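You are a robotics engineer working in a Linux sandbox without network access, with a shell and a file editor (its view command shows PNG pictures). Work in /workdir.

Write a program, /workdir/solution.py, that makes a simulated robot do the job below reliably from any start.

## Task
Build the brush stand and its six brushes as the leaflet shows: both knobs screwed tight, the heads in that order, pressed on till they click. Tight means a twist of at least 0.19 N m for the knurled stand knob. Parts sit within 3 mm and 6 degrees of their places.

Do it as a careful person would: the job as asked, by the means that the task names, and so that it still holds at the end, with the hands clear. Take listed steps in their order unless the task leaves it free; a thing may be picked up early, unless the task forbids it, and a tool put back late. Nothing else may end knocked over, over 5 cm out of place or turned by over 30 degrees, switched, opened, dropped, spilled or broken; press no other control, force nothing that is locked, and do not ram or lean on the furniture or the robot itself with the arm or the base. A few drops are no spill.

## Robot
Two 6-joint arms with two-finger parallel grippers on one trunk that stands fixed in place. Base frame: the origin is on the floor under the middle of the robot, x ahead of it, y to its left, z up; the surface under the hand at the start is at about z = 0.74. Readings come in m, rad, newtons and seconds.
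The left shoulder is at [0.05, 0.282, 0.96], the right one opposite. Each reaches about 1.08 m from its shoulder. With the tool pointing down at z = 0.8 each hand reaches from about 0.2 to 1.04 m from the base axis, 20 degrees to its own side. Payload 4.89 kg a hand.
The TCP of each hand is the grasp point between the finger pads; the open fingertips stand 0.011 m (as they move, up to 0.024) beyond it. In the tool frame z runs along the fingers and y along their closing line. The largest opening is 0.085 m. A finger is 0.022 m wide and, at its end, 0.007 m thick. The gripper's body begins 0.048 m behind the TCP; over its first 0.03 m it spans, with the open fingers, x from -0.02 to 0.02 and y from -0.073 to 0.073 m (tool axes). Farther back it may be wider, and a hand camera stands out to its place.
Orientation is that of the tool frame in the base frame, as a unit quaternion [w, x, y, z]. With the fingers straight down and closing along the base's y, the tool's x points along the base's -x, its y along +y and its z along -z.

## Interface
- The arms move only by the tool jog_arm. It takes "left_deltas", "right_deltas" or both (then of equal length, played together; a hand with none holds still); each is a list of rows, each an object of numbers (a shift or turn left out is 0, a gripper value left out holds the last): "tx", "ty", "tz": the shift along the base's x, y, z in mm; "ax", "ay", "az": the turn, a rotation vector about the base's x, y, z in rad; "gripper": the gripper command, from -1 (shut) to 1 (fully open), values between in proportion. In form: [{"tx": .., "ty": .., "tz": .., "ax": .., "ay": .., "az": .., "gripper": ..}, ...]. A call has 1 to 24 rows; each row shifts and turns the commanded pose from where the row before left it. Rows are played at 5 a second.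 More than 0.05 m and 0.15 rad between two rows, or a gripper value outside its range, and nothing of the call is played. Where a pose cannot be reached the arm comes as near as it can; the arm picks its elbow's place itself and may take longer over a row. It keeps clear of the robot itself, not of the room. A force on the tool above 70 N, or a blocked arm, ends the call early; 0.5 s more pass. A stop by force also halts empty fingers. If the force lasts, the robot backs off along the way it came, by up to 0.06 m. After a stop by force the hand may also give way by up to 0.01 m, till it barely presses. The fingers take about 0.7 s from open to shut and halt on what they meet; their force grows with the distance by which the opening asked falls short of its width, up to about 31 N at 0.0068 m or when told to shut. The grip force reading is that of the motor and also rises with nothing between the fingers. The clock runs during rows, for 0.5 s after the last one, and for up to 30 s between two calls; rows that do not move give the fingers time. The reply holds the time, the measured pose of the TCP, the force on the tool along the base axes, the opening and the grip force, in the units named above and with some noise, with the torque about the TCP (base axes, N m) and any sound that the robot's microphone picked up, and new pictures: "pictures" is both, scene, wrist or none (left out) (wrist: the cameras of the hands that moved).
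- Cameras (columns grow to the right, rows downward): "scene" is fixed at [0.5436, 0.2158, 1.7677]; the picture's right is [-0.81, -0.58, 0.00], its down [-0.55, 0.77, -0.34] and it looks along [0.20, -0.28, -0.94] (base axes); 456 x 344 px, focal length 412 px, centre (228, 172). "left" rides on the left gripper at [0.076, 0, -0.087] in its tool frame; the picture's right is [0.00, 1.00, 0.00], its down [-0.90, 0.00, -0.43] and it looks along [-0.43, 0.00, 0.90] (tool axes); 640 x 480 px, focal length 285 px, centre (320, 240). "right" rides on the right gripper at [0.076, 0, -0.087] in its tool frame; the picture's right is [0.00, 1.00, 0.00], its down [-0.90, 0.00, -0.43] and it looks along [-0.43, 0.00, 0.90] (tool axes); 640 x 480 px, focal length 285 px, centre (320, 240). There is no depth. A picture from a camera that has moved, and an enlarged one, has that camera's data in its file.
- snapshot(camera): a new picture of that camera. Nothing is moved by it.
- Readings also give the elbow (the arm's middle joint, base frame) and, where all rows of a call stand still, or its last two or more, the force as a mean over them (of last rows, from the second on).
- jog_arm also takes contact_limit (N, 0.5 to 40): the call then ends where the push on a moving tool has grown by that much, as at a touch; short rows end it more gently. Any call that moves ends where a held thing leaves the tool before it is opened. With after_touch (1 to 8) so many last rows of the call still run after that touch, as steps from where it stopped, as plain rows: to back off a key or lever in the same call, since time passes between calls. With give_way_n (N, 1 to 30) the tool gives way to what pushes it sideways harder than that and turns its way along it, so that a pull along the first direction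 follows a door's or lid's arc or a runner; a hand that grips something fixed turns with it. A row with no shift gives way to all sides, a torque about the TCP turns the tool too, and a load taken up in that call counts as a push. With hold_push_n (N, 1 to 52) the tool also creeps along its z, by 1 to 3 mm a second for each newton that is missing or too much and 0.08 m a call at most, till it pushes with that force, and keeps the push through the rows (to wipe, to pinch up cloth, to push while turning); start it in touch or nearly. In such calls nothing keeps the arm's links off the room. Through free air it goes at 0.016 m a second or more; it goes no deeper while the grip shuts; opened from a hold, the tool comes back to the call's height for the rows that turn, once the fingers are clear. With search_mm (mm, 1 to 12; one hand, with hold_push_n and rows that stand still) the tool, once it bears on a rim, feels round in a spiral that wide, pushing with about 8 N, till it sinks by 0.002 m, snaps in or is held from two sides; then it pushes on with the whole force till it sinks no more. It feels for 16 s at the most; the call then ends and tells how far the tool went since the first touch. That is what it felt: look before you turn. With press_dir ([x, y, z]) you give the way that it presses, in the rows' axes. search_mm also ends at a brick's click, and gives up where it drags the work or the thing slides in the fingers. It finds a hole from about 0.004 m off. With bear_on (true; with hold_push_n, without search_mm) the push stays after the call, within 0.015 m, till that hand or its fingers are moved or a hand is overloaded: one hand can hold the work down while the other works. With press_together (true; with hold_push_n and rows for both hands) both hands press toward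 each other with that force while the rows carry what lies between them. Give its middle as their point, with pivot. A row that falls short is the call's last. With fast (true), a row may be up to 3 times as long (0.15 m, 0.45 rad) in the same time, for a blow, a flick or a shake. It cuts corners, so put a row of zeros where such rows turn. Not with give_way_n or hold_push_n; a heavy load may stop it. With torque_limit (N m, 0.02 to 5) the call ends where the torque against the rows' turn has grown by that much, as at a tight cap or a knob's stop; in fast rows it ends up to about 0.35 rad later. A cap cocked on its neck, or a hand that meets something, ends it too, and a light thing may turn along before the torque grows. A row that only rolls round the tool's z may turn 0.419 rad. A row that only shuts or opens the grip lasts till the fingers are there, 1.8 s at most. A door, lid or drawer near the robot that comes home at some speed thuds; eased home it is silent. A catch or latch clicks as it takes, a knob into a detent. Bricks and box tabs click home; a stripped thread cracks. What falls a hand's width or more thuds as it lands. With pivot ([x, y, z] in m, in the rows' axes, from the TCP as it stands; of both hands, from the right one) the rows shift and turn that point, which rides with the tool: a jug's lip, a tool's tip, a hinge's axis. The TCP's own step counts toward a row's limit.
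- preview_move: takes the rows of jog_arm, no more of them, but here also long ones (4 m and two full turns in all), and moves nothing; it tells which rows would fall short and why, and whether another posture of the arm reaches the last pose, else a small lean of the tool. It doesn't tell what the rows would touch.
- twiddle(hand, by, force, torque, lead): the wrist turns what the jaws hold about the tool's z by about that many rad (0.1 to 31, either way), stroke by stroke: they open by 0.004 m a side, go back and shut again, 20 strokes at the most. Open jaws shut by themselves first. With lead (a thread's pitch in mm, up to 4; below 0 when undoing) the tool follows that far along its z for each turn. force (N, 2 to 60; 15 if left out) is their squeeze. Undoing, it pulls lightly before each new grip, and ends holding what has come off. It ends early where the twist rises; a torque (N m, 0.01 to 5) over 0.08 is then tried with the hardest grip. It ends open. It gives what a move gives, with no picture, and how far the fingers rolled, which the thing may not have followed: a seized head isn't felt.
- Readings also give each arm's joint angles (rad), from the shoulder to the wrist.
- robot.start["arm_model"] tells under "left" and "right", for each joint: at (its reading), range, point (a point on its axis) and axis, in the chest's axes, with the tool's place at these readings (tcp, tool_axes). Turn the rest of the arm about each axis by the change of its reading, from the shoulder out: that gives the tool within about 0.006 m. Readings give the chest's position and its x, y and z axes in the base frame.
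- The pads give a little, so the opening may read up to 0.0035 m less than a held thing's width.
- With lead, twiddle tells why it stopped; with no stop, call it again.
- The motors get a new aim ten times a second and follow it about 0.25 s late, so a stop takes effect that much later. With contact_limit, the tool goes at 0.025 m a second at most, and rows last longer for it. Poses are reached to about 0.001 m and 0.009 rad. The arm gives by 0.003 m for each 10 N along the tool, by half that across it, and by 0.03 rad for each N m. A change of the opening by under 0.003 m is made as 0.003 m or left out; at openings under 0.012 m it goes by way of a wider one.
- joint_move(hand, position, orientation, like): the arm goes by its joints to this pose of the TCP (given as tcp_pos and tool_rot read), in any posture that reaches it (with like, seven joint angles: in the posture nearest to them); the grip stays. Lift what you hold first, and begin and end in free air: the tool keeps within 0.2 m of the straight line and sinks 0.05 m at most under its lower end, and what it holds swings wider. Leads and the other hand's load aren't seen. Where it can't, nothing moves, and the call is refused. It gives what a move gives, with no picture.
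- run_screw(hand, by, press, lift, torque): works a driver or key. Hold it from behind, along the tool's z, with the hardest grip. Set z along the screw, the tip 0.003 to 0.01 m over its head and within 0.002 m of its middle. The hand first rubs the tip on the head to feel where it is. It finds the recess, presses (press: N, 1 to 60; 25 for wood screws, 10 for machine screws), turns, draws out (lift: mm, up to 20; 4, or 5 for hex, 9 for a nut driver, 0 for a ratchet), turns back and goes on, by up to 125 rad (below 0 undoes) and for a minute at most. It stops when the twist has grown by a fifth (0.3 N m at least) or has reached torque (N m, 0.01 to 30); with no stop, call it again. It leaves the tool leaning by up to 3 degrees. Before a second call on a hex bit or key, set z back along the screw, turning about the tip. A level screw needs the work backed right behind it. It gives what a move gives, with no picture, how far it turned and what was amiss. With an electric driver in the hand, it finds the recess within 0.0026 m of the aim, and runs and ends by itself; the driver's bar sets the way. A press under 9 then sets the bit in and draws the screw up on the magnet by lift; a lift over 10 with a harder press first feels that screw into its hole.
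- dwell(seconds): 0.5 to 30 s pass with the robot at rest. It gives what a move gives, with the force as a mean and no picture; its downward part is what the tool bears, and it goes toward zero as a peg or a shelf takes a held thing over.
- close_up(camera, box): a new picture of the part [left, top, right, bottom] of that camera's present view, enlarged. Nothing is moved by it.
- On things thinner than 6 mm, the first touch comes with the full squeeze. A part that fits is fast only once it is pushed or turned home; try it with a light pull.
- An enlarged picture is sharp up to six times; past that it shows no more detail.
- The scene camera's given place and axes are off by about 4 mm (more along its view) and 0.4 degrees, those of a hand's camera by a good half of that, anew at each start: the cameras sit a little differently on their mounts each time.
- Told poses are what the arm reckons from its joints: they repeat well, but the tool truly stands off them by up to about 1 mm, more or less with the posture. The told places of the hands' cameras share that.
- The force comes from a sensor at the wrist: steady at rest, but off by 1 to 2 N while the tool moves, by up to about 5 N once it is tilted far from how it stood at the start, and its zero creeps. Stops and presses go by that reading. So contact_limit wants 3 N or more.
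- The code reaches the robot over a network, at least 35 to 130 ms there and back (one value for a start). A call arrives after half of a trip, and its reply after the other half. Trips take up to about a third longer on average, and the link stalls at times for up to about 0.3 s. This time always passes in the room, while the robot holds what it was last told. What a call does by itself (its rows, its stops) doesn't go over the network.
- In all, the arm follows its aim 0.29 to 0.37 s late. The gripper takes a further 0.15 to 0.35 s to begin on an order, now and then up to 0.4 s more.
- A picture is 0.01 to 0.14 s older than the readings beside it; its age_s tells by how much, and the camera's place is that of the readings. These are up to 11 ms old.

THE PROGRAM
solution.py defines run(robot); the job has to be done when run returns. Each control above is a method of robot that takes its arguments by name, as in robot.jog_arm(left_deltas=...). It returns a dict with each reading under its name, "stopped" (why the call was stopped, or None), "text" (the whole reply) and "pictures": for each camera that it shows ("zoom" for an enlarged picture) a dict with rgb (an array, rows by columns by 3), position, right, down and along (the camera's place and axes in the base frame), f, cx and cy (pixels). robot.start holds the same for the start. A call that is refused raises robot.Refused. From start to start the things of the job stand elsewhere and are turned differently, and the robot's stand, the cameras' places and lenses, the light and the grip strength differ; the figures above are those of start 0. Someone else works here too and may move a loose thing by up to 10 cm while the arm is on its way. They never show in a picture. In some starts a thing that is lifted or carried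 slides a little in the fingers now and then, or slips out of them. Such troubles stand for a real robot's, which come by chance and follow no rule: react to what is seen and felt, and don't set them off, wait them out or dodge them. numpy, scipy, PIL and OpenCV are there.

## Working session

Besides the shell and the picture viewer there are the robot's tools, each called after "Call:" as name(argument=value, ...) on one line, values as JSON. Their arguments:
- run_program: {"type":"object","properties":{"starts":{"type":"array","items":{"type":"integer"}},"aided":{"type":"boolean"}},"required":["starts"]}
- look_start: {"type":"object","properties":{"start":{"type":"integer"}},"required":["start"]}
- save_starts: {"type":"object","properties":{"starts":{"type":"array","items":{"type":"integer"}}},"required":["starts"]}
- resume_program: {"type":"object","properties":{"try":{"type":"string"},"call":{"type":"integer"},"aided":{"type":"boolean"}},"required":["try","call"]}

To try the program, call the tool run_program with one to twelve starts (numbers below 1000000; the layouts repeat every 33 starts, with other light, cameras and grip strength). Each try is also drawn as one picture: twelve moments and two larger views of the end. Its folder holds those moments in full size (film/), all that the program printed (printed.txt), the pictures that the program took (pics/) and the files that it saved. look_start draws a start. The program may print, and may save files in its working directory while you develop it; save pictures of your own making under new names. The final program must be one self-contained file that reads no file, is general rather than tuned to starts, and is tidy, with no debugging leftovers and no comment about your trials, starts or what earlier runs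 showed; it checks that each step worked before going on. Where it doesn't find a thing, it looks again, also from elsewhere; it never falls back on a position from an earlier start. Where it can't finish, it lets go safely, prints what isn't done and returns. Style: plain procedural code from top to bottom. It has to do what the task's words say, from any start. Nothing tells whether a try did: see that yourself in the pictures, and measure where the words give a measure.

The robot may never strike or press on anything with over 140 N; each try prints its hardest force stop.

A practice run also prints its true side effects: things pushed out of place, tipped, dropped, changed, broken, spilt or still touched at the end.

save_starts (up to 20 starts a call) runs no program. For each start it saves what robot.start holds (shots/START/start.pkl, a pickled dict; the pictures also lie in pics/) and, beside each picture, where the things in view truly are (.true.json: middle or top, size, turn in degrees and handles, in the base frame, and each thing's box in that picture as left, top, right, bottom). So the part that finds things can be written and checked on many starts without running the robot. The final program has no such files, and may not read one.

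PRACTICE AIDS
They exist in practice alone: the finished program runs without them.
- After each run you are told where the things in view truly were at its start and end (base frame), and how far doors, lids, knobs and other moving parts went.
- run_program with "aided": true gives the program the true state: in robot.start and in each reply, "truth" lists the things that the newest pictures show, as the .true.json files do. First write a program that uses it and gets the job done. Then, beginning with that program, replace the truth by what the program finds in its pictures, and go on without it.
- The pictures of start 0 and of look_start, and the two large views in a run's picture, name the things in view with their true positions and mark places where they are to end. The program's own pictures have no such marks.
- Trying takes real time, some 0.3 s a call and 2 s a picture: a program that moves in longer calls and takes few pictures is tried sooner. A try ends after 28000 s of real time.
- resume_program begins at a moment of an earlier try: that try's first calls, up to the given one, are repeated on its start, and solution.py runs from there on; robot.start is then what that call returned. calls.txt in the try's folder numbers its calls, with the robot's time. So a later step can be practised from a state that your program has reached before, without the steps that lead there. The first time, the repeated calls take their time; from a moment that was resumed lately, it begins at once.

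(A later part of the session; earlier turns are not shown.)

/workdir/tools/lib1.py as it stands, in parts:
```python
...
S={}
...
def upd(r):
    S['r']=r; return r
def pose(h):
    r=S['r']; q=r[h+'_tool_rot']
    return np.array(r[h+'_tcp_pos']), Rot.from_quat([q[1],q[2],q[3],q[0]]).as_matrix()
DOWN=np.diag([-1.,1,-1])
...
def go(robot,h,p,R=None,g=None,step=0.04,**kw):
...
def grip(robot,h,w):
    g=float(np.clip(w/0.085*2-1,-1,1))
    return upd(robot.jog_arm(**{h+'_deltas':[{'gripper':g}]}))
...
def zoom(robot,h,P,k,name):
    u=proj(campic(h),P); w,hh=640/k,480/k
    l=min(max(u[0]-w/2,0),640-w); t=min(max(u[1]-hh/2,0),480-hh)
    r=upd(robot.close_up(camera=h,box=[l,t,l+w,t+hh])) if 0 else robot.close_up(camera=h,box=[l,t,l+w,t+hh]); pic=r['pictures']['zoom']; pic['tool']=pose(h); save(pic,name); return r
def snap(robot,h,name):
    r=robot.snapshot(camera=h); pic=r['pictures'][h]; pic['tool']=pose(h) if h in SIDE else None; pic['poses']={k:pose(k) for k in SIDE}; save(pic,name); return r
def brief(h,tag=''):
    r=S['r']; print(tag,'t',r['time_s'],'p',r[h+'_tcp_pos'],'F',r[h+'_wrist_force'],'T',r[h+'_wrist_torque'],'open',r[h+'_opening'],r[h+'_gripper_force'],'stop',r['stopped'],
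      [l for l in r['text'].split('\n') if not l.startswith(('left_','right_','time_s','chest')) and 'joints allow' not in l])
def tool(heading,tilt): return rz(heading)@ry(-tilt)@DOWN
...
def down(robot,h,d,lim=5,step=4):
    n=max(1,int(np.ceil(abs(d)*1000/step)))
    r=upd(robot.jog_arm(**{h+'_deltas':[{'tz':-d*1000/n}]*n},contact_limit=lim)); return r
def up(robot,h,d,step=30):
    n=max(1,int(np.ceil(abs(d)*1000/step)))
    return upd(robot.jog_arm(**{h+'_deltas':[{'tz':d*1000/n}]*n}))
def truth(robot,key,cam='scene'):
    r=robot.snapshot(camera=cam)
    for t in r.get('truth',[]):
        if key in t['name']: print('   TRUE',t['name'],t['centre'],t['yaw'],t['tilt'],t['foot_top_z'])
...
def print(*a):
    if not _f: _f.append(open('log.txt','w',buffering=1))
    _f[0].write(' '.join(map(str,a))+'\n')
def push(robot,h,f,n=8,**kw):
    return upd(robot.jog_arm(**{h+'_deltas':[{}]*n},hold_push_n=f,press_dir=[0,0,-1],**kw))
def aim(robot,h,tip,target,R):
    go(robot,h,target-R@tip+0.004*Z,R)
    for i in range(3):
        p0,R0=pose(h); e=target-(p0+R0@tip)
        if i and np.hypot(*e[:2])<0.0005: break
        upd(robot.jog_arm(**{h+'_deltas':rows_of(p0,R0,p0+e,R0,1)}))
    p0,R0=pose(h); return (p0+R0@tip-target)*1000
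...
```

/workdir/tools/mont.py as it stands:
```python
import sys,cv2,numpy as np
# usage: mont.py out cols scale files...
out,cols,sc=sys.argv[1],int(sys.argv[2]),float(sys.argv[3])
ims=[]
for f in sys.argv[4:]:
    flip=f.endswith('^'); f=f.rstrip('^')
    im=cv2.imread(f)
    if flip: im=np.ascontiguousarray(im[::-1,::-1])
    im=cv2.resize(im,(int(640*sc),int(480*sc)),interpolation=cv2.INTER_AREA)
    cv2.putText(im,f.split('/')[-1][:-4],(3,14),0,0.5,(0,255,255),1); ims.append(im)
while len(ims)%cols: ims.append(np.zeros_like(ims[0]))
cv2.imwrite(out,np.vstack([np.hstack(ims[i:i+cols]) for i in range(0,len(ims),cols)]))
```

```bash
cd /workdir
sed -n 36,52p runs/012_start0/calls.txt | tr '\n' ';'
cat tools/lib1.py > solution.py; cat >> solution.py <<'E'
def find(robot,key,cam='scene'):
    r=robot.snapshot(camera=cam); return [t for t in r['truth'] if key in t['name']]
def run(robot):
    upd(robot.start); y0=0; h='right'; R=DOWN
    g=np.array([0.749,-0.308,0.758+0.007+0.024])
    go(robot,h,g+[0,0,0.15],R,g=0.1); go(robot,h,g+[0,0,0.06],R)
    for i in range(2):
        c=min(find(robot,'knob',h),key=lambda t:t['centre'][0])['centre']; print(c); g[:2]=c[:2]
        go(robot,h,g+[0,0,0.06],R)
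    go(robot,h,g,R)
    grip(robot,h,0); brief(h,'knob'); p,Rm=pose(h); tip=Rm.T@(np.array([*c[:2],0.758])-p); tip[1]=0
    up(robot,h,0.1); zoom(robot,h,pose(h)[0]-0.02*Z,4,'knob_in')
    t=np.array([0.816,y0-0.155,0.841])
    go(robot,h,t-R@tip+[0,0,0.02],R)
    print(aim(robot,h,tip,t+0.004*Z,R))
    zoom(robot,h,t,4,'knob_over')
    def st(tag):
        brief(h,tag); p,Rm=pose(h); print('   ',(p+Rm@tip-t)*1000)
    down(robot,h,0.016,step=2); st('in')
    push(robot,h,6); st('push')
    for i in range(3):
        r=upd(robot.twiddle(hand=h,by=31,torque=0.3,lead=1.25)); st('tw')
        zoom(robot,h,t,4,f'knob_tw{i}')
        if r['stopped']: break
    up(robot,h,0.08); truth(robot,'knob')
    go(robot,h,[0.7,-0.35,1.0],DOWN)
    h='left'
    for k,(xs,yt,hd) in enumerate([(0.766,0.11,0),(0.826,-0.11,-30)]):
        R=tool(0,45); off=-0.010*R[:,2]; src=np.array([xs,y0+0.25,0.758])
        g=src+0.088*Z+off
        go(robot,h,g+[0,0,0.09],R,g=-0.3); go(robot,h,g+[0,0,0.04],R); go(robot,h,g,R)
        grip(robot,h,0); brief(h,'handle'); p,Rm=pose(h); tip=Rm.T@(src-p); tip[1]=0
        up(robot,h,0.10); snap(robot,h,f'h_in{k}')
        R=tool(hd,45); t=np.array([0.816,y0+yt,0.831])
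        go(robot,h,t-R@tip+[0,0,0.025],R)
        print(aim(robot,h,tip,t+0.004*Z,R)); zoom(robot,h,t+0.01*Z,3,f'h_over{k}')
        down(robot,h,0.075,step=4); st('in')
        push(robot,h,10); st('push')
        grip(robot,h,0.03); up(robot,h,0.07); truth(robot,'handle',h)
E
```

```text
36 61.4 s jog_arm;37 63.7 s jog_arm;38 65.5 s jog_arm;39 66.8 s jog_arm;40 66.9 s snapshot;41 67.1 s snapshot;42 71.4 s jog_arm;43 72.8 s jog_arm;44 73.8 s jog_arm;45 75.3 s jog_arm;46 76.8 s jog_arm;47 76.9 s close_up;48 78.7 s jog_arm;49 79.6 s jog_arm;50 80.5 s jog_arm;51 80.6 s close_up;52 82.9 s jog_arm;
```

Call:
resume_program(try="012_start0", call=41, aided=true)

```text
start 0: the program ran to its end; ended at 140 s after 55 calls; force stops 0; side effects: none; picture: runs/015_start0/film.png
truly, at the start (base frame, m): brush rail middle [0.921, 0.0, 0.772], turned -90.0 degrees; square stand post middle [0.886, -0.252, 0.794], turned -90.0 degrees; square stand post middle [0.886, -0.308, 0.794], turned -90.0 degrees; brush handle middle [0.766, 0.31, 0.81], turned -90.0 degrees; brush handle middle [0.766, 0.25, 0.81], turned -90.0 degrees; brush handle middle [0.826, 0.31, 0.81], turned -90.0 degrees; brush handle middle [0.826, 0.25, 0.81], turned -90.0 degrees; brush handle middle [0.886, 0.31, 0.81], turned -90.0 degrees; brush handle middle [0.886, 0.25, 0.81], turned -90.0 degrees; knurled stand knob middle [0.749, -0.308, 0.767], turned 102.0 degrees; knurled stand knob middle [0.97, -0.335, 0.749], turned 121.0 degrees; powder brush head middle [0.713, 0.287, 0.773], turned -80.0 degrees; blusher brush head middle [0.734, 0.145, 0.77], turned 151.0 degrees; buffing brush head middle [0.642, -0.073, 0.77], turned 103.0 degrees; highlighter brush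 head middle [0.635, 0.06, 0.769], turned 14.0 degrees; blending brush head middle [0.639, -0.184, 0.766], turned 72.0 degrees
truly, at the end (base frame, m): brush rail middle [0.817, 0.0, 0.827], turned -90.0 degrees; square stand post middle [0.816, -0.155, 0.804], turned -90.0 degrees; brush handle middle [0.766, 0.31, 0.81], turned -90.0 degrees; brush handle middle [0.816, 0.11, 0.82], turned -86.0 degrees; brush handle middle [0.826, 0.31, 0.81], turned -90.0 degrees; brush handle middle [0.816, -0.11, 0.82], turned -120.0 degrees; brush handle middle [0.886, 0.31, 0.81], turned -90.0 degrees; brush handle middle [0.886, 0.25, 0.81], turned -90.0 degrees; knurled stand knob middle [0.809, -0.303, 0.767], turned 98.0 degrees; knurled stand knob middle [0.97, -0.335, 0.749], turned 121.0 degrees; powder brush head middle [0.709, 0.286, 0.772], turned -135.0 degrees; buffing brush head middle [0.646, -0.072, 0.769], turned 40.0 degrees; blending brush head middle [0.639, -0.182, 0.766], turned 74.0 degrees; concealer brush head middle [0.654, 0.226, 0.765], turned -10.0 degrees; marble stand base middle [0.816, 0.0, 0.768], turned -90.0 degrees; brush set work board middle [0.786, 0.0, 0.764], turned -90.0 degrees
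```

```bash
cd /workdir; cat > tools/last.sh <<'E'
#!/bin/bash
R=$(ls -d /workdir/runs/* | tail -1); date; echo $R; cut -c1-${1:-400} $R/log.txt | sed 's/: the force on the tool changed by as much.*//'
E
chmod +x tools/last.sh; tools/last.sh | grep -v "handle \[0.[78][268]6, 0.[23]"; R=$(ls -d runs/* | tail -1); python3 tools/mont.py v/a.png 4 0.6 $R/knob_in.png $R/knob_over.png $R/knob_tw0.png $R/knob_tw1.png $R/h_in0.png^ $R/h_over0.png^ $R/h_over1.png^
```

```text
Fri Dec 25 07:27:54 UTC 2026
/workdir/runs/015_start0
[0.749, -0.308, 0.767]
[0.749, -0.308, 0.767]
knob t 77.2 p [0.7495, -0.308, 0.7888] F [-0.7, -0.2, 0.6] T [0.04, -0.1, 0.01] open 0.0 24.7 stop None []
[-0.2149 -1.0623  0.8982]
in t 87.4 p [0.8162, -0.1558, 0.8655] F [-0.3, 0.2, 1.2] T [-0.03, -0.02, 0.02] open 0.0 24.8 stop stopped in row 8 (right hand)
    [-0.1765 -0.8624 -6.3011]
push t 89.7 p [0.8166, -0.1557, 0.8655] F [-1.3, -0.7, 6.1] T [0.04, -0.04, 0.02] open 0.0 20.8 stop None []
    [ 0.2857 -0.4515 -6.3009]
tw t 91.9 p [0.8165, -0.1557, 0.8655] F [-0.3, -0.1, 0.5] T [0.0, -0.05, 0.02] open 0.0 24.8 stop the jaws are shut, and hold nothing ['fingers rolled: 0.0', 'strokes: 0', 'stopped: the jaws are shut, and hold nothing']
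    [ 0.1239 -0.5129 -6.3006]
   TRUE knurled stand knob [0.809, -0.303, 0.767] 98.0 0 [0.758, 0.776]
   TRUE knurled stand knob [0.97, -0.335, 0.749] 121.0 0 [0.74, 0.758]
handle t 101.9 p [0.7594, 0.2502, 0.8535] F [0.8, -0.6, 1.5] T [0.08, 0.2, 0.06] open 0.0134 30.3 stop None []
[ 0.2751 -0.3638 -0.0505]
in t 113.3 p [0.8089, 0.1098, 0.8635] F [1.3, -0.9, 2.6] T [0.1, 0.29, 0.11] open 0.0134 30.6 stop stopped in row 19 (left hand)
    [  0.1751  -0.5638 -62.9505]
push t 115.8 p [0.8088, 0.1096, 0.8634] F [1.3, -0.9, 8.1] T [0.05, 0.25, 0.06] open 0.0134 30.6 stop None []
    [  0.2516  -0.5819 -63.0374]
   TRUE brush handle [0.816, 0.11, 0.82] -90.0 0 [0.768, 0.873]
handle t 123.9 p [0.8191, 0.2497, 0.8529] F [0.9, -0.2, 1.9] T [0.04, 0.23, 0.03] open 0.0134 30.5 stop None []
[-0.3885 -0.222  -0.8688]
in t 135.0 p [0.8098, -0.106, 0.8628] F [1.2, -0.2, 2.6] T [0.15, 0.23, -0.01] open 0.0134 30.9 stop stopped in row 19 (left hand)
    [  0.0816  -0.0663 -63.0558]
push t 137.3 p [0.8101, -0.1061, 0.8628] F [0.2, -0.1, 11.0] T [0.09, 0.46, -0.08] open 0.0134 30.8 stop None []
    [  0.1916   0.0739 -63.0782]
   TRUE brush handle [0.816, 0.11, 0.82] -86.0 0 [0.768, 0.873]
   TRUE brush handle [0.816, -0.11, 0.82] -120.0 0 [0.768, 0.873][ WARN:0@0.037] global loadsave.cpp:275 findDecoder imread_('runs/015_start0/knob_tw1.png'): can't open/read file: check file path/integrity
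Traceback (most recent call last):
  File "/workdir/tools/mont.py", line 9, in <module>
    im=cv2.resize(im,(int(640*sc),int(480*sc)),interpolation=cv2.INTER_AREA)
cv2.error: OpenCV(4.12.0) /io/opencv/modules/imgproc/src/resize.cpp:4208: error: (-215:Assertion failed) !ssize.empty() in function 'resize'
```

```bash
cd /workdir
cat tools/lib1.py > solution.py; cat >> solution.py <<'E'
def run(robot):
    upd(robot.start); y0=0; h='right'; R=DOWN
    go(robot,'left',[0.7,0.35,1.0],DOWN)
    g=np.array([0.809,-0.303,0.758+0.007+0.024]); c=g
    go(robot,h,g+[0,0,0.1],R,g=0.1); go(robot,h,g+[0,0,0.04],R)
    go(robot,h,g,R)
    grip(robot,h,0); brief(h,'knob'); p,Rm=pose(h); tip=Rm.T@(np.array([*c[:2],0.758])-p); tip[1]=0
    up(robot,h,0.1); zoom(robot,h,pose(h)[0]-0.02*Z,4,'knob_in')
    t=np.array([0.816,y0-0.155,0.841])
    go(robot,h,t-R@tip+[0,0,0.02],R)
    print(aim(robot,h,tip,t+0.004*Z,R))
    zoom(robot,h,t,4,'knob_over')
    def st(tag):
        brief(h,tag); p,Rm=pose(h); print('   ',(p+Rm@tip-t)*1000,S['r'][h+'_joint angles'][6])
    down(robot,h,0.016,step=2); st('in')
    push(robot,h,6); st('push')
    for i in range(3):
        r=upd(robot.twiddle(hand=h,by=31,torque=0.3,lead=1.25)); st('tw')
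        zoom(robot,h,t,4,f'knob_tw{i}')
        if r['stopped']: break
    up(robot,h,0.08); truth(robot,'knob')
E
```

```text
(no output)
```

Call:
resume_program(try="015_start0", call=55, aided=true)

```text
start 0: the program ran to its end; ended at 275 s after 21 calls; force stops 0; side effects: none; picture: runs/016_start0/film.png
truly, at the start (base frame, m): brush rail middle [0.921, 0.0, 0.772], turned -90.0 degrees; square stand post middle [0.886, -0.252, 0.794], turned -90.0 degrees; square stand post middle [0.886, -0.308, 0.794], turned -90.0 degrees; brush handle middle [0.766, 0.31, 0.81], turned -90.0 degrees; brush handle middle [0.766, 0.25, 0.81], turned -90.0 degrees; brush handle middle [0.826, 0.31, 0.81], turned -90.0 degrees; brush handle middle [0.826, 0.25, 0.81], turned -90.0 degrees; brush handle middle [0.886, 0.31, 0.81], turned -90.0 degrees; brush handle middle [0.886, 0.25, 0.81], turned -90.0 degrees; knurled stand knob middle [0.749, -0.308, 0.767], turned 102.0 degrees; knurled stand knob middle [0.97, -0.335, 0.749], turned 121.0 degrees; powder brush head middle [0.713, 0.287, 0.773], turned -80.0 degrees; blusher brush head middle [0.734, 0.145, 0.77], turned 151.0 degrees; buffing brush head middle [0.642, -0.073, 0.77], turned 103.0 degrees; highlighter brush head middle [0.635, 0.06, 0.769], turned 14.0 degrees; blending brush head middle [0.639, -0.184, 0.766], turned 72.0 degrees
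truly, at the end (base frame, m): brush rail middle [0.816, -0.001, 0.827], turned -90.0 degrees; square stand post middle [0.816, 0.155, 0.804], turned -90.0 degrees; square stand post middle [0.816, -0.155, 0.804], turned -93.0 degrees; brush handle middle [0.766, 0.31, 0.81], turned -90.0 degrees; brush handle middle [0.766, 0.25, 0.81], turned -90.0 degrees; brush handle middle [0.826, 0.31, 0.81], turned -90.0 degrees; brush handle middle [0.826, 0.25, 0.81], turned -90.0 degrees; brush handle middle [0.886, 0.31, 0.81], turned -90.0 degrees; brush handle middle [0.886, 0.25, 0.81], turned -90.0 degrees; knurled stand knob middle [0.816, -0.155, 0.84], turned 80.0 degrees; knurled stand knob middle [0.97, -0.335, 0.749], turned 121.0 degrees; powder brush head middle [0.709, 0.286, 0.772], turned -135.0 degrees; blusher brush head middle [0.736, 0.149, 0.77], turned 88.0 degrees; buffing brush head middle [0.646, -0.072, 0.769], turned 40.0 degrees; highlighter brush head middle [0.636, 0.056, 0.769], turned -57.0 degrees; blending brush head middle [0.639, -0.182, 0.766], turned 74.0 degrees
```

```bash
cd /workdir; tools/last.sh; R=$(ls -d runs/* | tail -1); wc -l runs/015_start0/calls.txt $R/calls.txt; python3 tools/mont.py v/a.png 4 0.6 $R/knob_in.png $R/knob_over.png $R/knob_tw*.png runs/015_start0/h_in0.png^ runs/015_start0/h_over0.png^ runs/015_start0/h_over1.png^
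```

```text
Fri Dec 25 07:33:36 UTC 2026
/workdir/runs/016_start0
knob t 91.8 p [0.8088, -0.3035, 0.7891] F [-0.7, 0.0, 0.5] T [0.03, -0.11, 0.0] open 0.0256 30.9 stop None []
[-0.0461  0.0243 -0.4004]
in t 99.8 p [0.816, -0.155, 0.8694] F [0.3, -0.3, 1.1] T [0.1, -0.05, 0.01] open 0.0256 30.7 stop stopped in row 7 (right hand)
    [ 0.0161  0.1245 -2.7004] 0.164
push t 102.1 p [0.8162, -0.155, 0.8693] F [-0.4, -0.4, 5.7] T [0.04, 0.03, 0.03] open 0.0256 30.4 stop None []
    [ 0.2161  0.1245 -2.8004] 0.164
tw t 166.4 p [0.8161, -0.155, 0.8674] F [0.0, -0.2, -0.1] T [0.03, 0.01, 0.01] open 0.0384 0.1 stop None ['fingers rolled: 18.151', 'strokes: 7']
    [-0.1143  0.1812 -4.6994] 2.615
tw t 228.7 p [0.8167, -0.155, 0.8654] F [-0.3, 0.4, -0.4] T [-0.05, -0.07, 0.02] open 0.0387 0.1 stop None ['fingers rolled: 15.708', 'strokes: 6']
    [ 0.369   0.1393 -6.6986] 2.615
tw t 273.9 p [0.8172, -0.1549, 0.865] F [-0.1, 0.0, -0.8] T [0.01, -0.03, 0.02] open 0.0384 0.1 stop the twist at the wrist rose to the torque asked for ['fingers rolled: 4.346', 'strokes: 5', 'stopped: the twist at the wrist rose to the torque asked for']
    [ 0.6467  0.3941 -7.0943] 0.099
   TRUE knurled stand knob [0.816, -0.155, 0.84] 80.0 0 [0.831, 0.849]
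   TRUE knurled stand knob [0.97, -0.335, 0.749] 121.0 0 [0.74, 0.758]
  96 runs/015_start0/calls.txt
  76 runs/016_start0/calls.txt
 172 total
```

View /workdir/v/a.png

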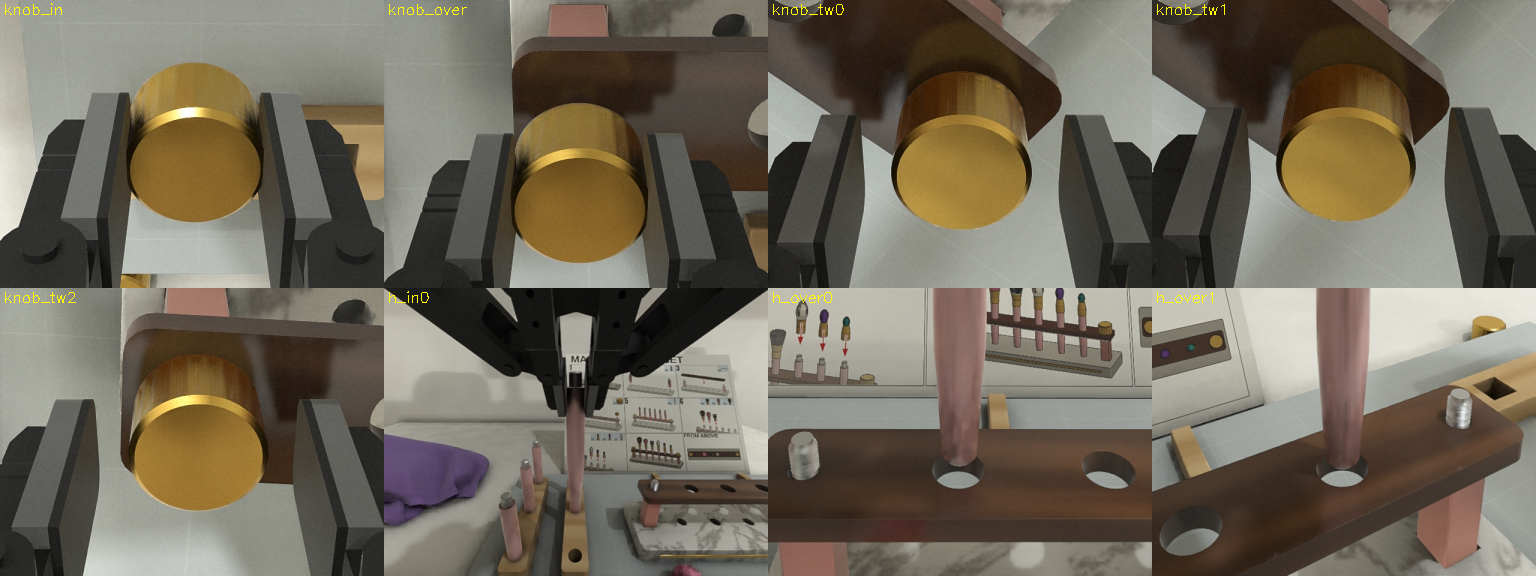

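```bash
cd /workdir; ls; ls tools runs; nproc; free -g
```

```text
pics
runs
shots
solution.py
start0
tools
v
runs:
002_start1
004_start20
005_start20
006_start20
007_start20
008_start0
009_start0
010_start0
011_start0
012_start0
013_start1
013_start13
013_start22
013_start30
013_start5
013_start7
015_start0
016_start0

tools:
last.sh
lib0.py
lib1.py
mont.py
tab.py
truth.py
vis.py
2
               total        used        free      shared  buff/cache   available
Mem:               3           0           3           0           0           3
Swap:              0           0           0
```

```bash
cd /workdir; cat tools/lib1.py; cat tools/vis.py; cat tools/mont.py; cat tools/truth.py; cat tools/last.sh
```

```text
import numpy as np, cv2, os, time, pickle, sys
from scipy.spatial.transform import Rotation as Rot
np.set_printoptions(precision=4,suppress=True,linewidth=150)
S={}
X,Y,Z=np.eye(3)
SIDE={'left':1,'right':-1}
def upd(r):
    S['r']=r; return r
def pose(h):
    r=S['r']; q=r[h+'_tool_rot']
    return np.array(r[h+'_tcp_pos']), Rot.from_quat([q[1],q[2],q[3],q[0]]).as_matrix()
DOWN=np.diag([-1.,1,-1])
def rz(a): return Rot.from_rotvec([0,0,np.radians(a)]).as_matrix()
def ry(a): return Rot.from_rotvec([0,np.radians(a),0]).as_matrix()
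def rx(a): return Rot.from_rotvec([np.radians(a),0,0]).as_matrix()
def unit(v): return v/np.linalg.norm(v)
def wrist(h,p,z):
    s=SIDE[h]; w=p-0.242*z-np.array([0.06,0.42*s,0.96])
    d=np.hypot(w[0],w[1]); phi=np.arctan2(w[1],w[0])+s*np.arcsin(0.134/d)
    er=np.array([np.cos(phi),np.sin(phi),0]); el=np.array([-er[1],er[0],0])
    a=unit(np.cross(z,el)); return w,phi,er,el,a
def ik(h,p,R):
    s=SIDE[h]; z=R[:,2]; w,phi,er,el,a=wrist(h,np.array(p),z)
    P=w-0.1*a; r,hh=P@er,P[2]; L=np.hypot(r,hh)
    q4=np.arccos(np.clip((L*L-0.425**2-0.392**2)/(2*0.425*0.392),-1,1))
    q2=np.arctan2(r,hh)-np.arctan2(0.392*np.sin(q4),0.425+0.392*np.cos(q4))
    q5=q2+q4-np.arctan2(-a[2],a@er); q6=np.arccos(-s*z@el)
    q7=np.arctan2(np.cross(-a,R[:,0])@z,-a@R[:,0])
    return np.array([-s*phi,q2,0,q4,q5,q6,-s*q7]),0.817-L
def frame(h,p,z,roll):
    a=wrist(h,p,z)[4]; x=-a*np.cos(roll)+np.cross(z,-a)*np.sin(roll)
    return np.column_stack([x,np.cross(z,x),z])
def rows_of(p0,R0,p1,R1,n):
    d=(p1-p0)*1000/n; w=Rot.from_matrix(R1@R0.T).as_rotvec()/n
    return [dict(zip(('tx','ty','tz','ax','ay','az'),map(float,[*d,*w]))) for _ in range(n)]
def go(robot,h,p,R=None,g=None,step=0.04,**kw):
    p0,R0=pose(h); p=np.array(p,float)
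    if R is None: R=R0
    r0=-SIDE[h]*ik(h,p0,R0)[0][6]; r1=-SIDE[h]*ik(h,p,R)[0][6]
    ang=np.arccos(np.clip(R0[:,2]@R[:,2],-1,1))
    n=max(1,int(np.ceil(max(np.linalg.norm(p-p0)/step,(ang+abs(r1-r0))/0.12))))
    rows=[]; pa,Ra=p0,R0
    for i in range(1,n+1):
        t=i/n; pb=p0+(p-p0)*t; Rb=frame(h,pb,unit(R0[:,2]*(1-t)+R[:,2]*t),r0+(r1-r0)*t)
        rows+=rows_of(pa,Ra,pb,Rb,max(1,int(np.ceil(Rot.from_matrix(Rb@Ra.T).magnitude()/0.148)))); pa,Ra=pb,Rb
    if g is not None: rows[0]['gripper']=g
    for i in range(0,len(rows),24):
        r=upd(robot.jog_arm(**{h+'_deltas':rows[i:i+24]},**kw))
        if r['stopped']: print('STOP',r['stopped']); break
    return r
def err(h,p,R):
    p0,R0=pose(h); return (p0-p)*1000, Rot.from_matrix(R0@R.T).as_rotvec()*1000
def grip(robot,h,w):
    g=float(np.clip(w/0.085*2-1,-1,1))
    return upd(robot.jog_arm(**{h+'_deltas':[{'gripper':g}]}))
def save(pic,name):
    cv2.imwrite(name+'.png',pic['rgb'][:,:,::-1])
    pickle.dump({k:v for k,v in pic.items()},open(name+'.pkl','wb'))
def proj(pic,P):
    d=np.array(P)-pic['position']; z=d@pic['along']
    return np.array([pic['cx']+pic['f']*(d@pic['right'])/z, pic['cy']+pic['f']*(d@pic['down'])/z])
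def campic(h):
    p,R=pose(h)
    return dict(position=p+R@[0.076,0,-0.087],right=R[:,1],down=R@[-0.902,0,-0.431],along=R@[-0.431,0,0.902],f=285,cx=320,cy=240)
def zoom(robot,h,P,k,name):
    u=proj(campic(h),P); w,hh=640/k,480/k
    l=min(max(u[0]-w/2,0),640-w); t=min(max(u[1]-hh/2,0),480-hh)
    r=upd(robot.close_up(camera=h,box=[l,t,l+w,t+hh])) if 0 else robot.close_up(camera=h,box=[l,t,l+w,t+hh]); pic=r['pictures']['zoom']; pic['tool']=pose(h); save(pic,name); return r
def snap(robot,h,name):
    r=robot.snapshot(camera=h); pic=r['pictures'][h]; pic['tool']=pose(h) if h in SIDE else None; pic['poses']={k:pose(k) for k in SIDE}; save(pic,name); return r
def brief(h,tag=''):
    r=S['r']; print(tag,'t',r['time_s'],'p',r[h+'_tcp_pos'],'F',r[h+'_wrist_force'],'T',r[h+'_wrist_torque'],'open',r[h+'_opening'],r[h+'_gripper_force'],'stop',r['stopped'],
      [l for l in r['text'].split('\n') if not l.startswith(('left_','right_','time_s','chest')) and 'joints allow' not in l])
def tool(heading,tilt): return rz(heading)@ry(-tilt)@DOWN
def settle(robot,h,p,R,up=0.004):
    go(robot,h,p+up*Z,R)
    p0,R0=pose(h)
    for i in range(3):
        go(robot,h,p+(up*Z if i%2 else 0),R)
        e,w=err(h,p,R)
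        if i%2==0 and np.hypot(*e[:2])<0.3: break
    return e,w
def down(robot,h,d,lim=5,step=4):
    n=max(1,int(np.ceil(abs(d)*1000/step)))
    r=upd(robot.jog_arm(**{h+'_deltas':[{'tz':-d*1000/n}]*n},contact_limit=lim)); return r
def up(robot,h,d,step=30):
    n=max(1,int(np.ceil(abs(d)*1000/step)))
    return upd(robot.jog_arm(**{h+'_deltas':[{'tz':d*1000/n}]*n}))
def truth(robot,key,cam='scene'):
    r=robot.snapshot(camera=cam)
    for t in r.get('truth',[]):
        if key in t['name']: print('   TRUE',t['name'],t['centre'],t['yaw'],t['tilt'],t['foot_top_z'])
_f=[]
def print(*a):
    if not _f: _f.append(open('log.txt','w',buffering=1))
    _f[0].write(' '.join(map(str,a))+'\n')
def push(robot,h,f,n=8,**kw):
    return upd(robot.jog_arm(**{h+'_deltas':[{}]*n},hold_push_n=f,press_dir=[0,0,-1],**kw))
def aim(robot,h,tip,target,R):
    go(robot,h,target-R@tip+0.004*Z,R)
    for i in range(3):
        p0,R0=pose(h); e=target-(p0+R0@tip)
        if i and np.hypot(*e[:2])<0.0005: break
        upd(robot.jog_arm(**{h+'_deltas':rows_of(p0,R0,p0+e,R0,1)}))
    p0,R0=pose(h); return (p0+R0@tip-target)*1000
def path(h,p,R,n=None):
    p0,R0=pose(h); p=np.array(p,float)
    r0=-SIDE[h]*ik(h,p0,R0)[0][6]; r1=-SIDE[h]*ik(h,p,R)[0][6]
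    ang=np.arccos(np.clip(R0[:,2]@R[:,2],-1,1))
    m=max(1,int(np.ceil(max(np.linalg.norm(p-p0)/0.047,(ang+abs(r1-r0)+2*np.linalg.norm(p-p0))/0.14))))
    if n is None: return m
    rows=[]; pa,Ra=p0,R0
    for i in range(1,n+1):
        t=i/n; pb=p0+(p-p0)*t; Rb=frame(h,pb,unit(R0[:,2]*(1-t)+R[:,2]*t),r0+(r1-r0)*t)
        rows+=rows_of(pa,Ra,pb,Rb,1); pa,Ra=pb,Rb
    return rows
def both(robot,goals):
    n=max(path(h,*g) for h,g in goals.items()); rows={h:path(h,*g,n) for h,g in goals.items()}
    for i in range(0,n,24):
        r=upd(robot.jog_arm(**{h+'_deltas':v[i:i+24] for h,v in rows.items()}))
    return r
import numpy as np, cv2, pickle, json
def L(f):
    if f.endswith('.pkl'): return pickle.load(open(f,'rb'))
    d=json.load(open(f[:-4]+'.json')); d={k:(np.array(v) if isinstance(v,list) else v) for k,v in d.items()}
    d['rgb']=cv2.imread(f)[:,:,::-1].copy(); return d
def proj(pic,P):
    d=np.array(P)-pic['position']; z=d@pic['along']
    return np.stack([pic['cx']+pic['f']*(d@pic['right'])/z, pic['cy']+pic['f']*(d@pic['down'])/z],-1)
def ray(pic,u,v):
    return pic['along']+pic['right']*(u-pic['cx'])/pic['f']+pic['down']*(v-pic['cy'])/pic['f']
def onplane(pic,u,v,axis,val):
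    d=ray(pic,u,v); return pic['position']+d*(val-pic['position'][axis])/d[axis]
def rect(pic,o,a,b,na,nb,res):
    # columns along a, rows along b
    i,j=np.meshgrid(np.arange(na)*res,np.arange(nb)*res)
    P=np.array(o)+i[...,None]*np.array(a)+j[...,None]*np.array(b)
    uv=(proj(pic,P)-0.5).astype(np.float32)
    return cv2.remap(pic['rgb'],uv[...,0],uv[...,1],cv2.INTER_LINEAR)
import sys,cv2,numpy as np
# usage: mont.py out cols scale files...
out,cols,sc=sys.argv[1],int(sys.argv[2]),float(sys.argv[3])
ims=[]
for f in sys.argv[4:]:
    flip=f.endswith('^'); f=f.rstrip('^')
    im=cv2.imread(f)
    if flip: im=np.ascontiguousarray(im[::-1,::-1])
    im=cv2.resize(im,(int(640*sc),int(480*sc)),interpolation=cv2.INTER_AREA)
    cv2.putText(im,f.split('/')[-1][:-4],(3,14),0,0.5,(0,255,255),1); ims.append(im)
while len(ims)%cols: ims.append(np.zeros_like(ims[0]))
cv2.imwrite(out,np.vstack([np.hstack(ims[i:i+cols]) for i in range(0,len(ims),cols)]))
import json,sys,glob
def load(s):
    out={}
    for c in ['scene','right','left']:
        d=json.load(open(f'/workdir/shots/{s}/pics/000_{c}.true.json'))
        for t in d['things']:
            out[(t['name'],tuple(t['centre']))]=t
    return list(out.values())
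if __name__=='__main__':
  for s in map(int,sys.argv[1:]):
    print('start',s)
    T=load(s)
    hs=[t for t in T if t['name']=='brush handle']
    print('  handles',len(hs),[t['centre'][:2] for t in hs][:2], hs[0]['yaw'],hs[0]['foot_top_z'])
    for t in sorted(T,key=lambda t:t['name']):
        if t['name']=='brush handle': continue
        print('  ',t['name'][:14].ljust(14),t['centre'],t['size'],t['yaw'],t['tilt'],t['foot_top_z'],{k:v for k,v in t.items() if k not in('name','centre','size','yaw','tilt','foot_top_z','box')} or '')
#!/bin/bash
R=$(ls -d /workdir/runs/* | tail -1); date; echo $R; cut -c1-${1:-400} $R/log.txt | sed 's/: the force on the tool changed by as much.*//'
```

View /workdir/start0/pics/000_scene.png

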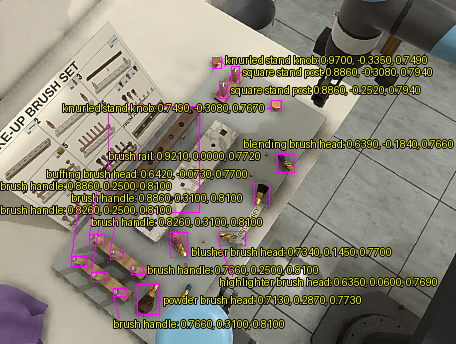

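```bash
cd /workdir; ls runs/013_start7 runs/015_start0 runs/016_start0 runs/012_start0 | head -120; cat solution.py | sed -n '/^def run/,$p'; python3 tools/mont.py v/m.png 2 1 runs/013_start7/Al.png runs/013_start7/Ar.png runs/013_start7/Bl.png runs/013_start7/Br.png
```

```text
runs/012_start0:
calls.txt
film
film.png
knob_in.pkl
knob_in.png
knob_over.pkl
knob_over.png
knob_tw0.pkl
knob_tw0.png
knob_tw1.pkl
knob_tw1.png
knob_tw2.pkl
knob_tw2.png
log.txt
pics
printed.txt
solution.py

runs/013_start7:
Al.pkl
Al.png
Alz.pkl
Alz.png
Ar.pkl
Ar.png
Arz.pkl
Arz.png
Bl.pkl
Bl.png
Blz.pkl
Blz.png
Br.pkl
Br.png
Brz.pkl
Brz.png
Cl.pkl
Cl.png
Clz.pkl
Clz.png
Cr.pkl
Cr.png
Crz.pkl
Crz.png
Dl.pkl
Dl.png
Dlz.pkl
Dlz.png
Dr.pkl
Dr.png
Drz.pkl
Drz.png
calls.txt
film
film.png
log.txt
pA10knur.pkl
pA10knur.png
pA11powd.pkl
pA11powd.png
pA12blus.pkl
pA12blus.png
pA14high.pkl
pA14high.png
pA15blen.pkl
pA15blen.png
pC13buff.pkl
pC13buff.png
pC9knur.pkl
pC9knur.png
pics
printed.txt
solution.py
truth.pk

runs/015_start0:
calls.txt
film
film.png
h_in0.pkl
h_in0.png
h_in1.pkl
h_in1.png
h_over0.pkl
h_over0.png
h_over1.pkl
h_over1.png
knob_in.pkl
knob_in.png
knob_over.pkl
knob_over.png
knob_tw0.pkl
knob_tw0.png
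log.txt
pics
printed.txt
solution.py

runs/016_start0:
calls.txt
film
film.png
knob_in.pkl
knob_in.png
knob_over.pkl
knob_over.png
knob_tw0.pkl
knob_tw0.png
knob_tw1.pkl
knob_tw1.png
knob_tw2.pkl
knob_tw2.png
log.txt
pics
printed.txt
solution.py
def run(robot):
    upd(robot.start); y0=0; h='right'; R=DOWN
    go(robot,'left',[0.7,0.35,1.0],DOWN)
    g=np.array([0.809,-0.303,0.758+0.007+0.024]); c=g
    go(robot,h,g+[0,0,0.1],R,g=0.1); go(robot,h,g+[0,0,0.04],R)
    go(robot,h,g,R)
    grip(robot,h,0); brief(h,'knob'); p,Rm=pose(h); tip=Rm.T@(np.array([*c[:2],0.758])-p); tip[1]=0
    up(robot,h,0.1); zoom(robot,h,pose(h)[0]-0.02*Z,4,'knob_in')
    t=np.array([0.816,y0-0.155,0.841])
    go(robot,h,t-R@tip+[0,0,0.02],R)
    print(aim(robot,h,tip,t+0.004*Z,R))
    zoom(robot,h,t,4,'knob_over')
    def st(tag):
        brief(h,tag); p,Rm=pose(h); print('   ',(p+Rm@tip-t)*1000,S['r'][h+'_joint angles'][6])
    down(robot,h,0.016,step=2); st('in')
    push(robot,h,6); st('push')
    for i in range(3):
        r=upd(robot.twiddle(hand=h,by=31,torque=0.3,lead=1.25)); st('tw')
        zoom(robot,h,t,4,f'knob_tw{i}')
        if r['stopped']: break
    up(robot,h,0.08); truth(robot,'knob')
```

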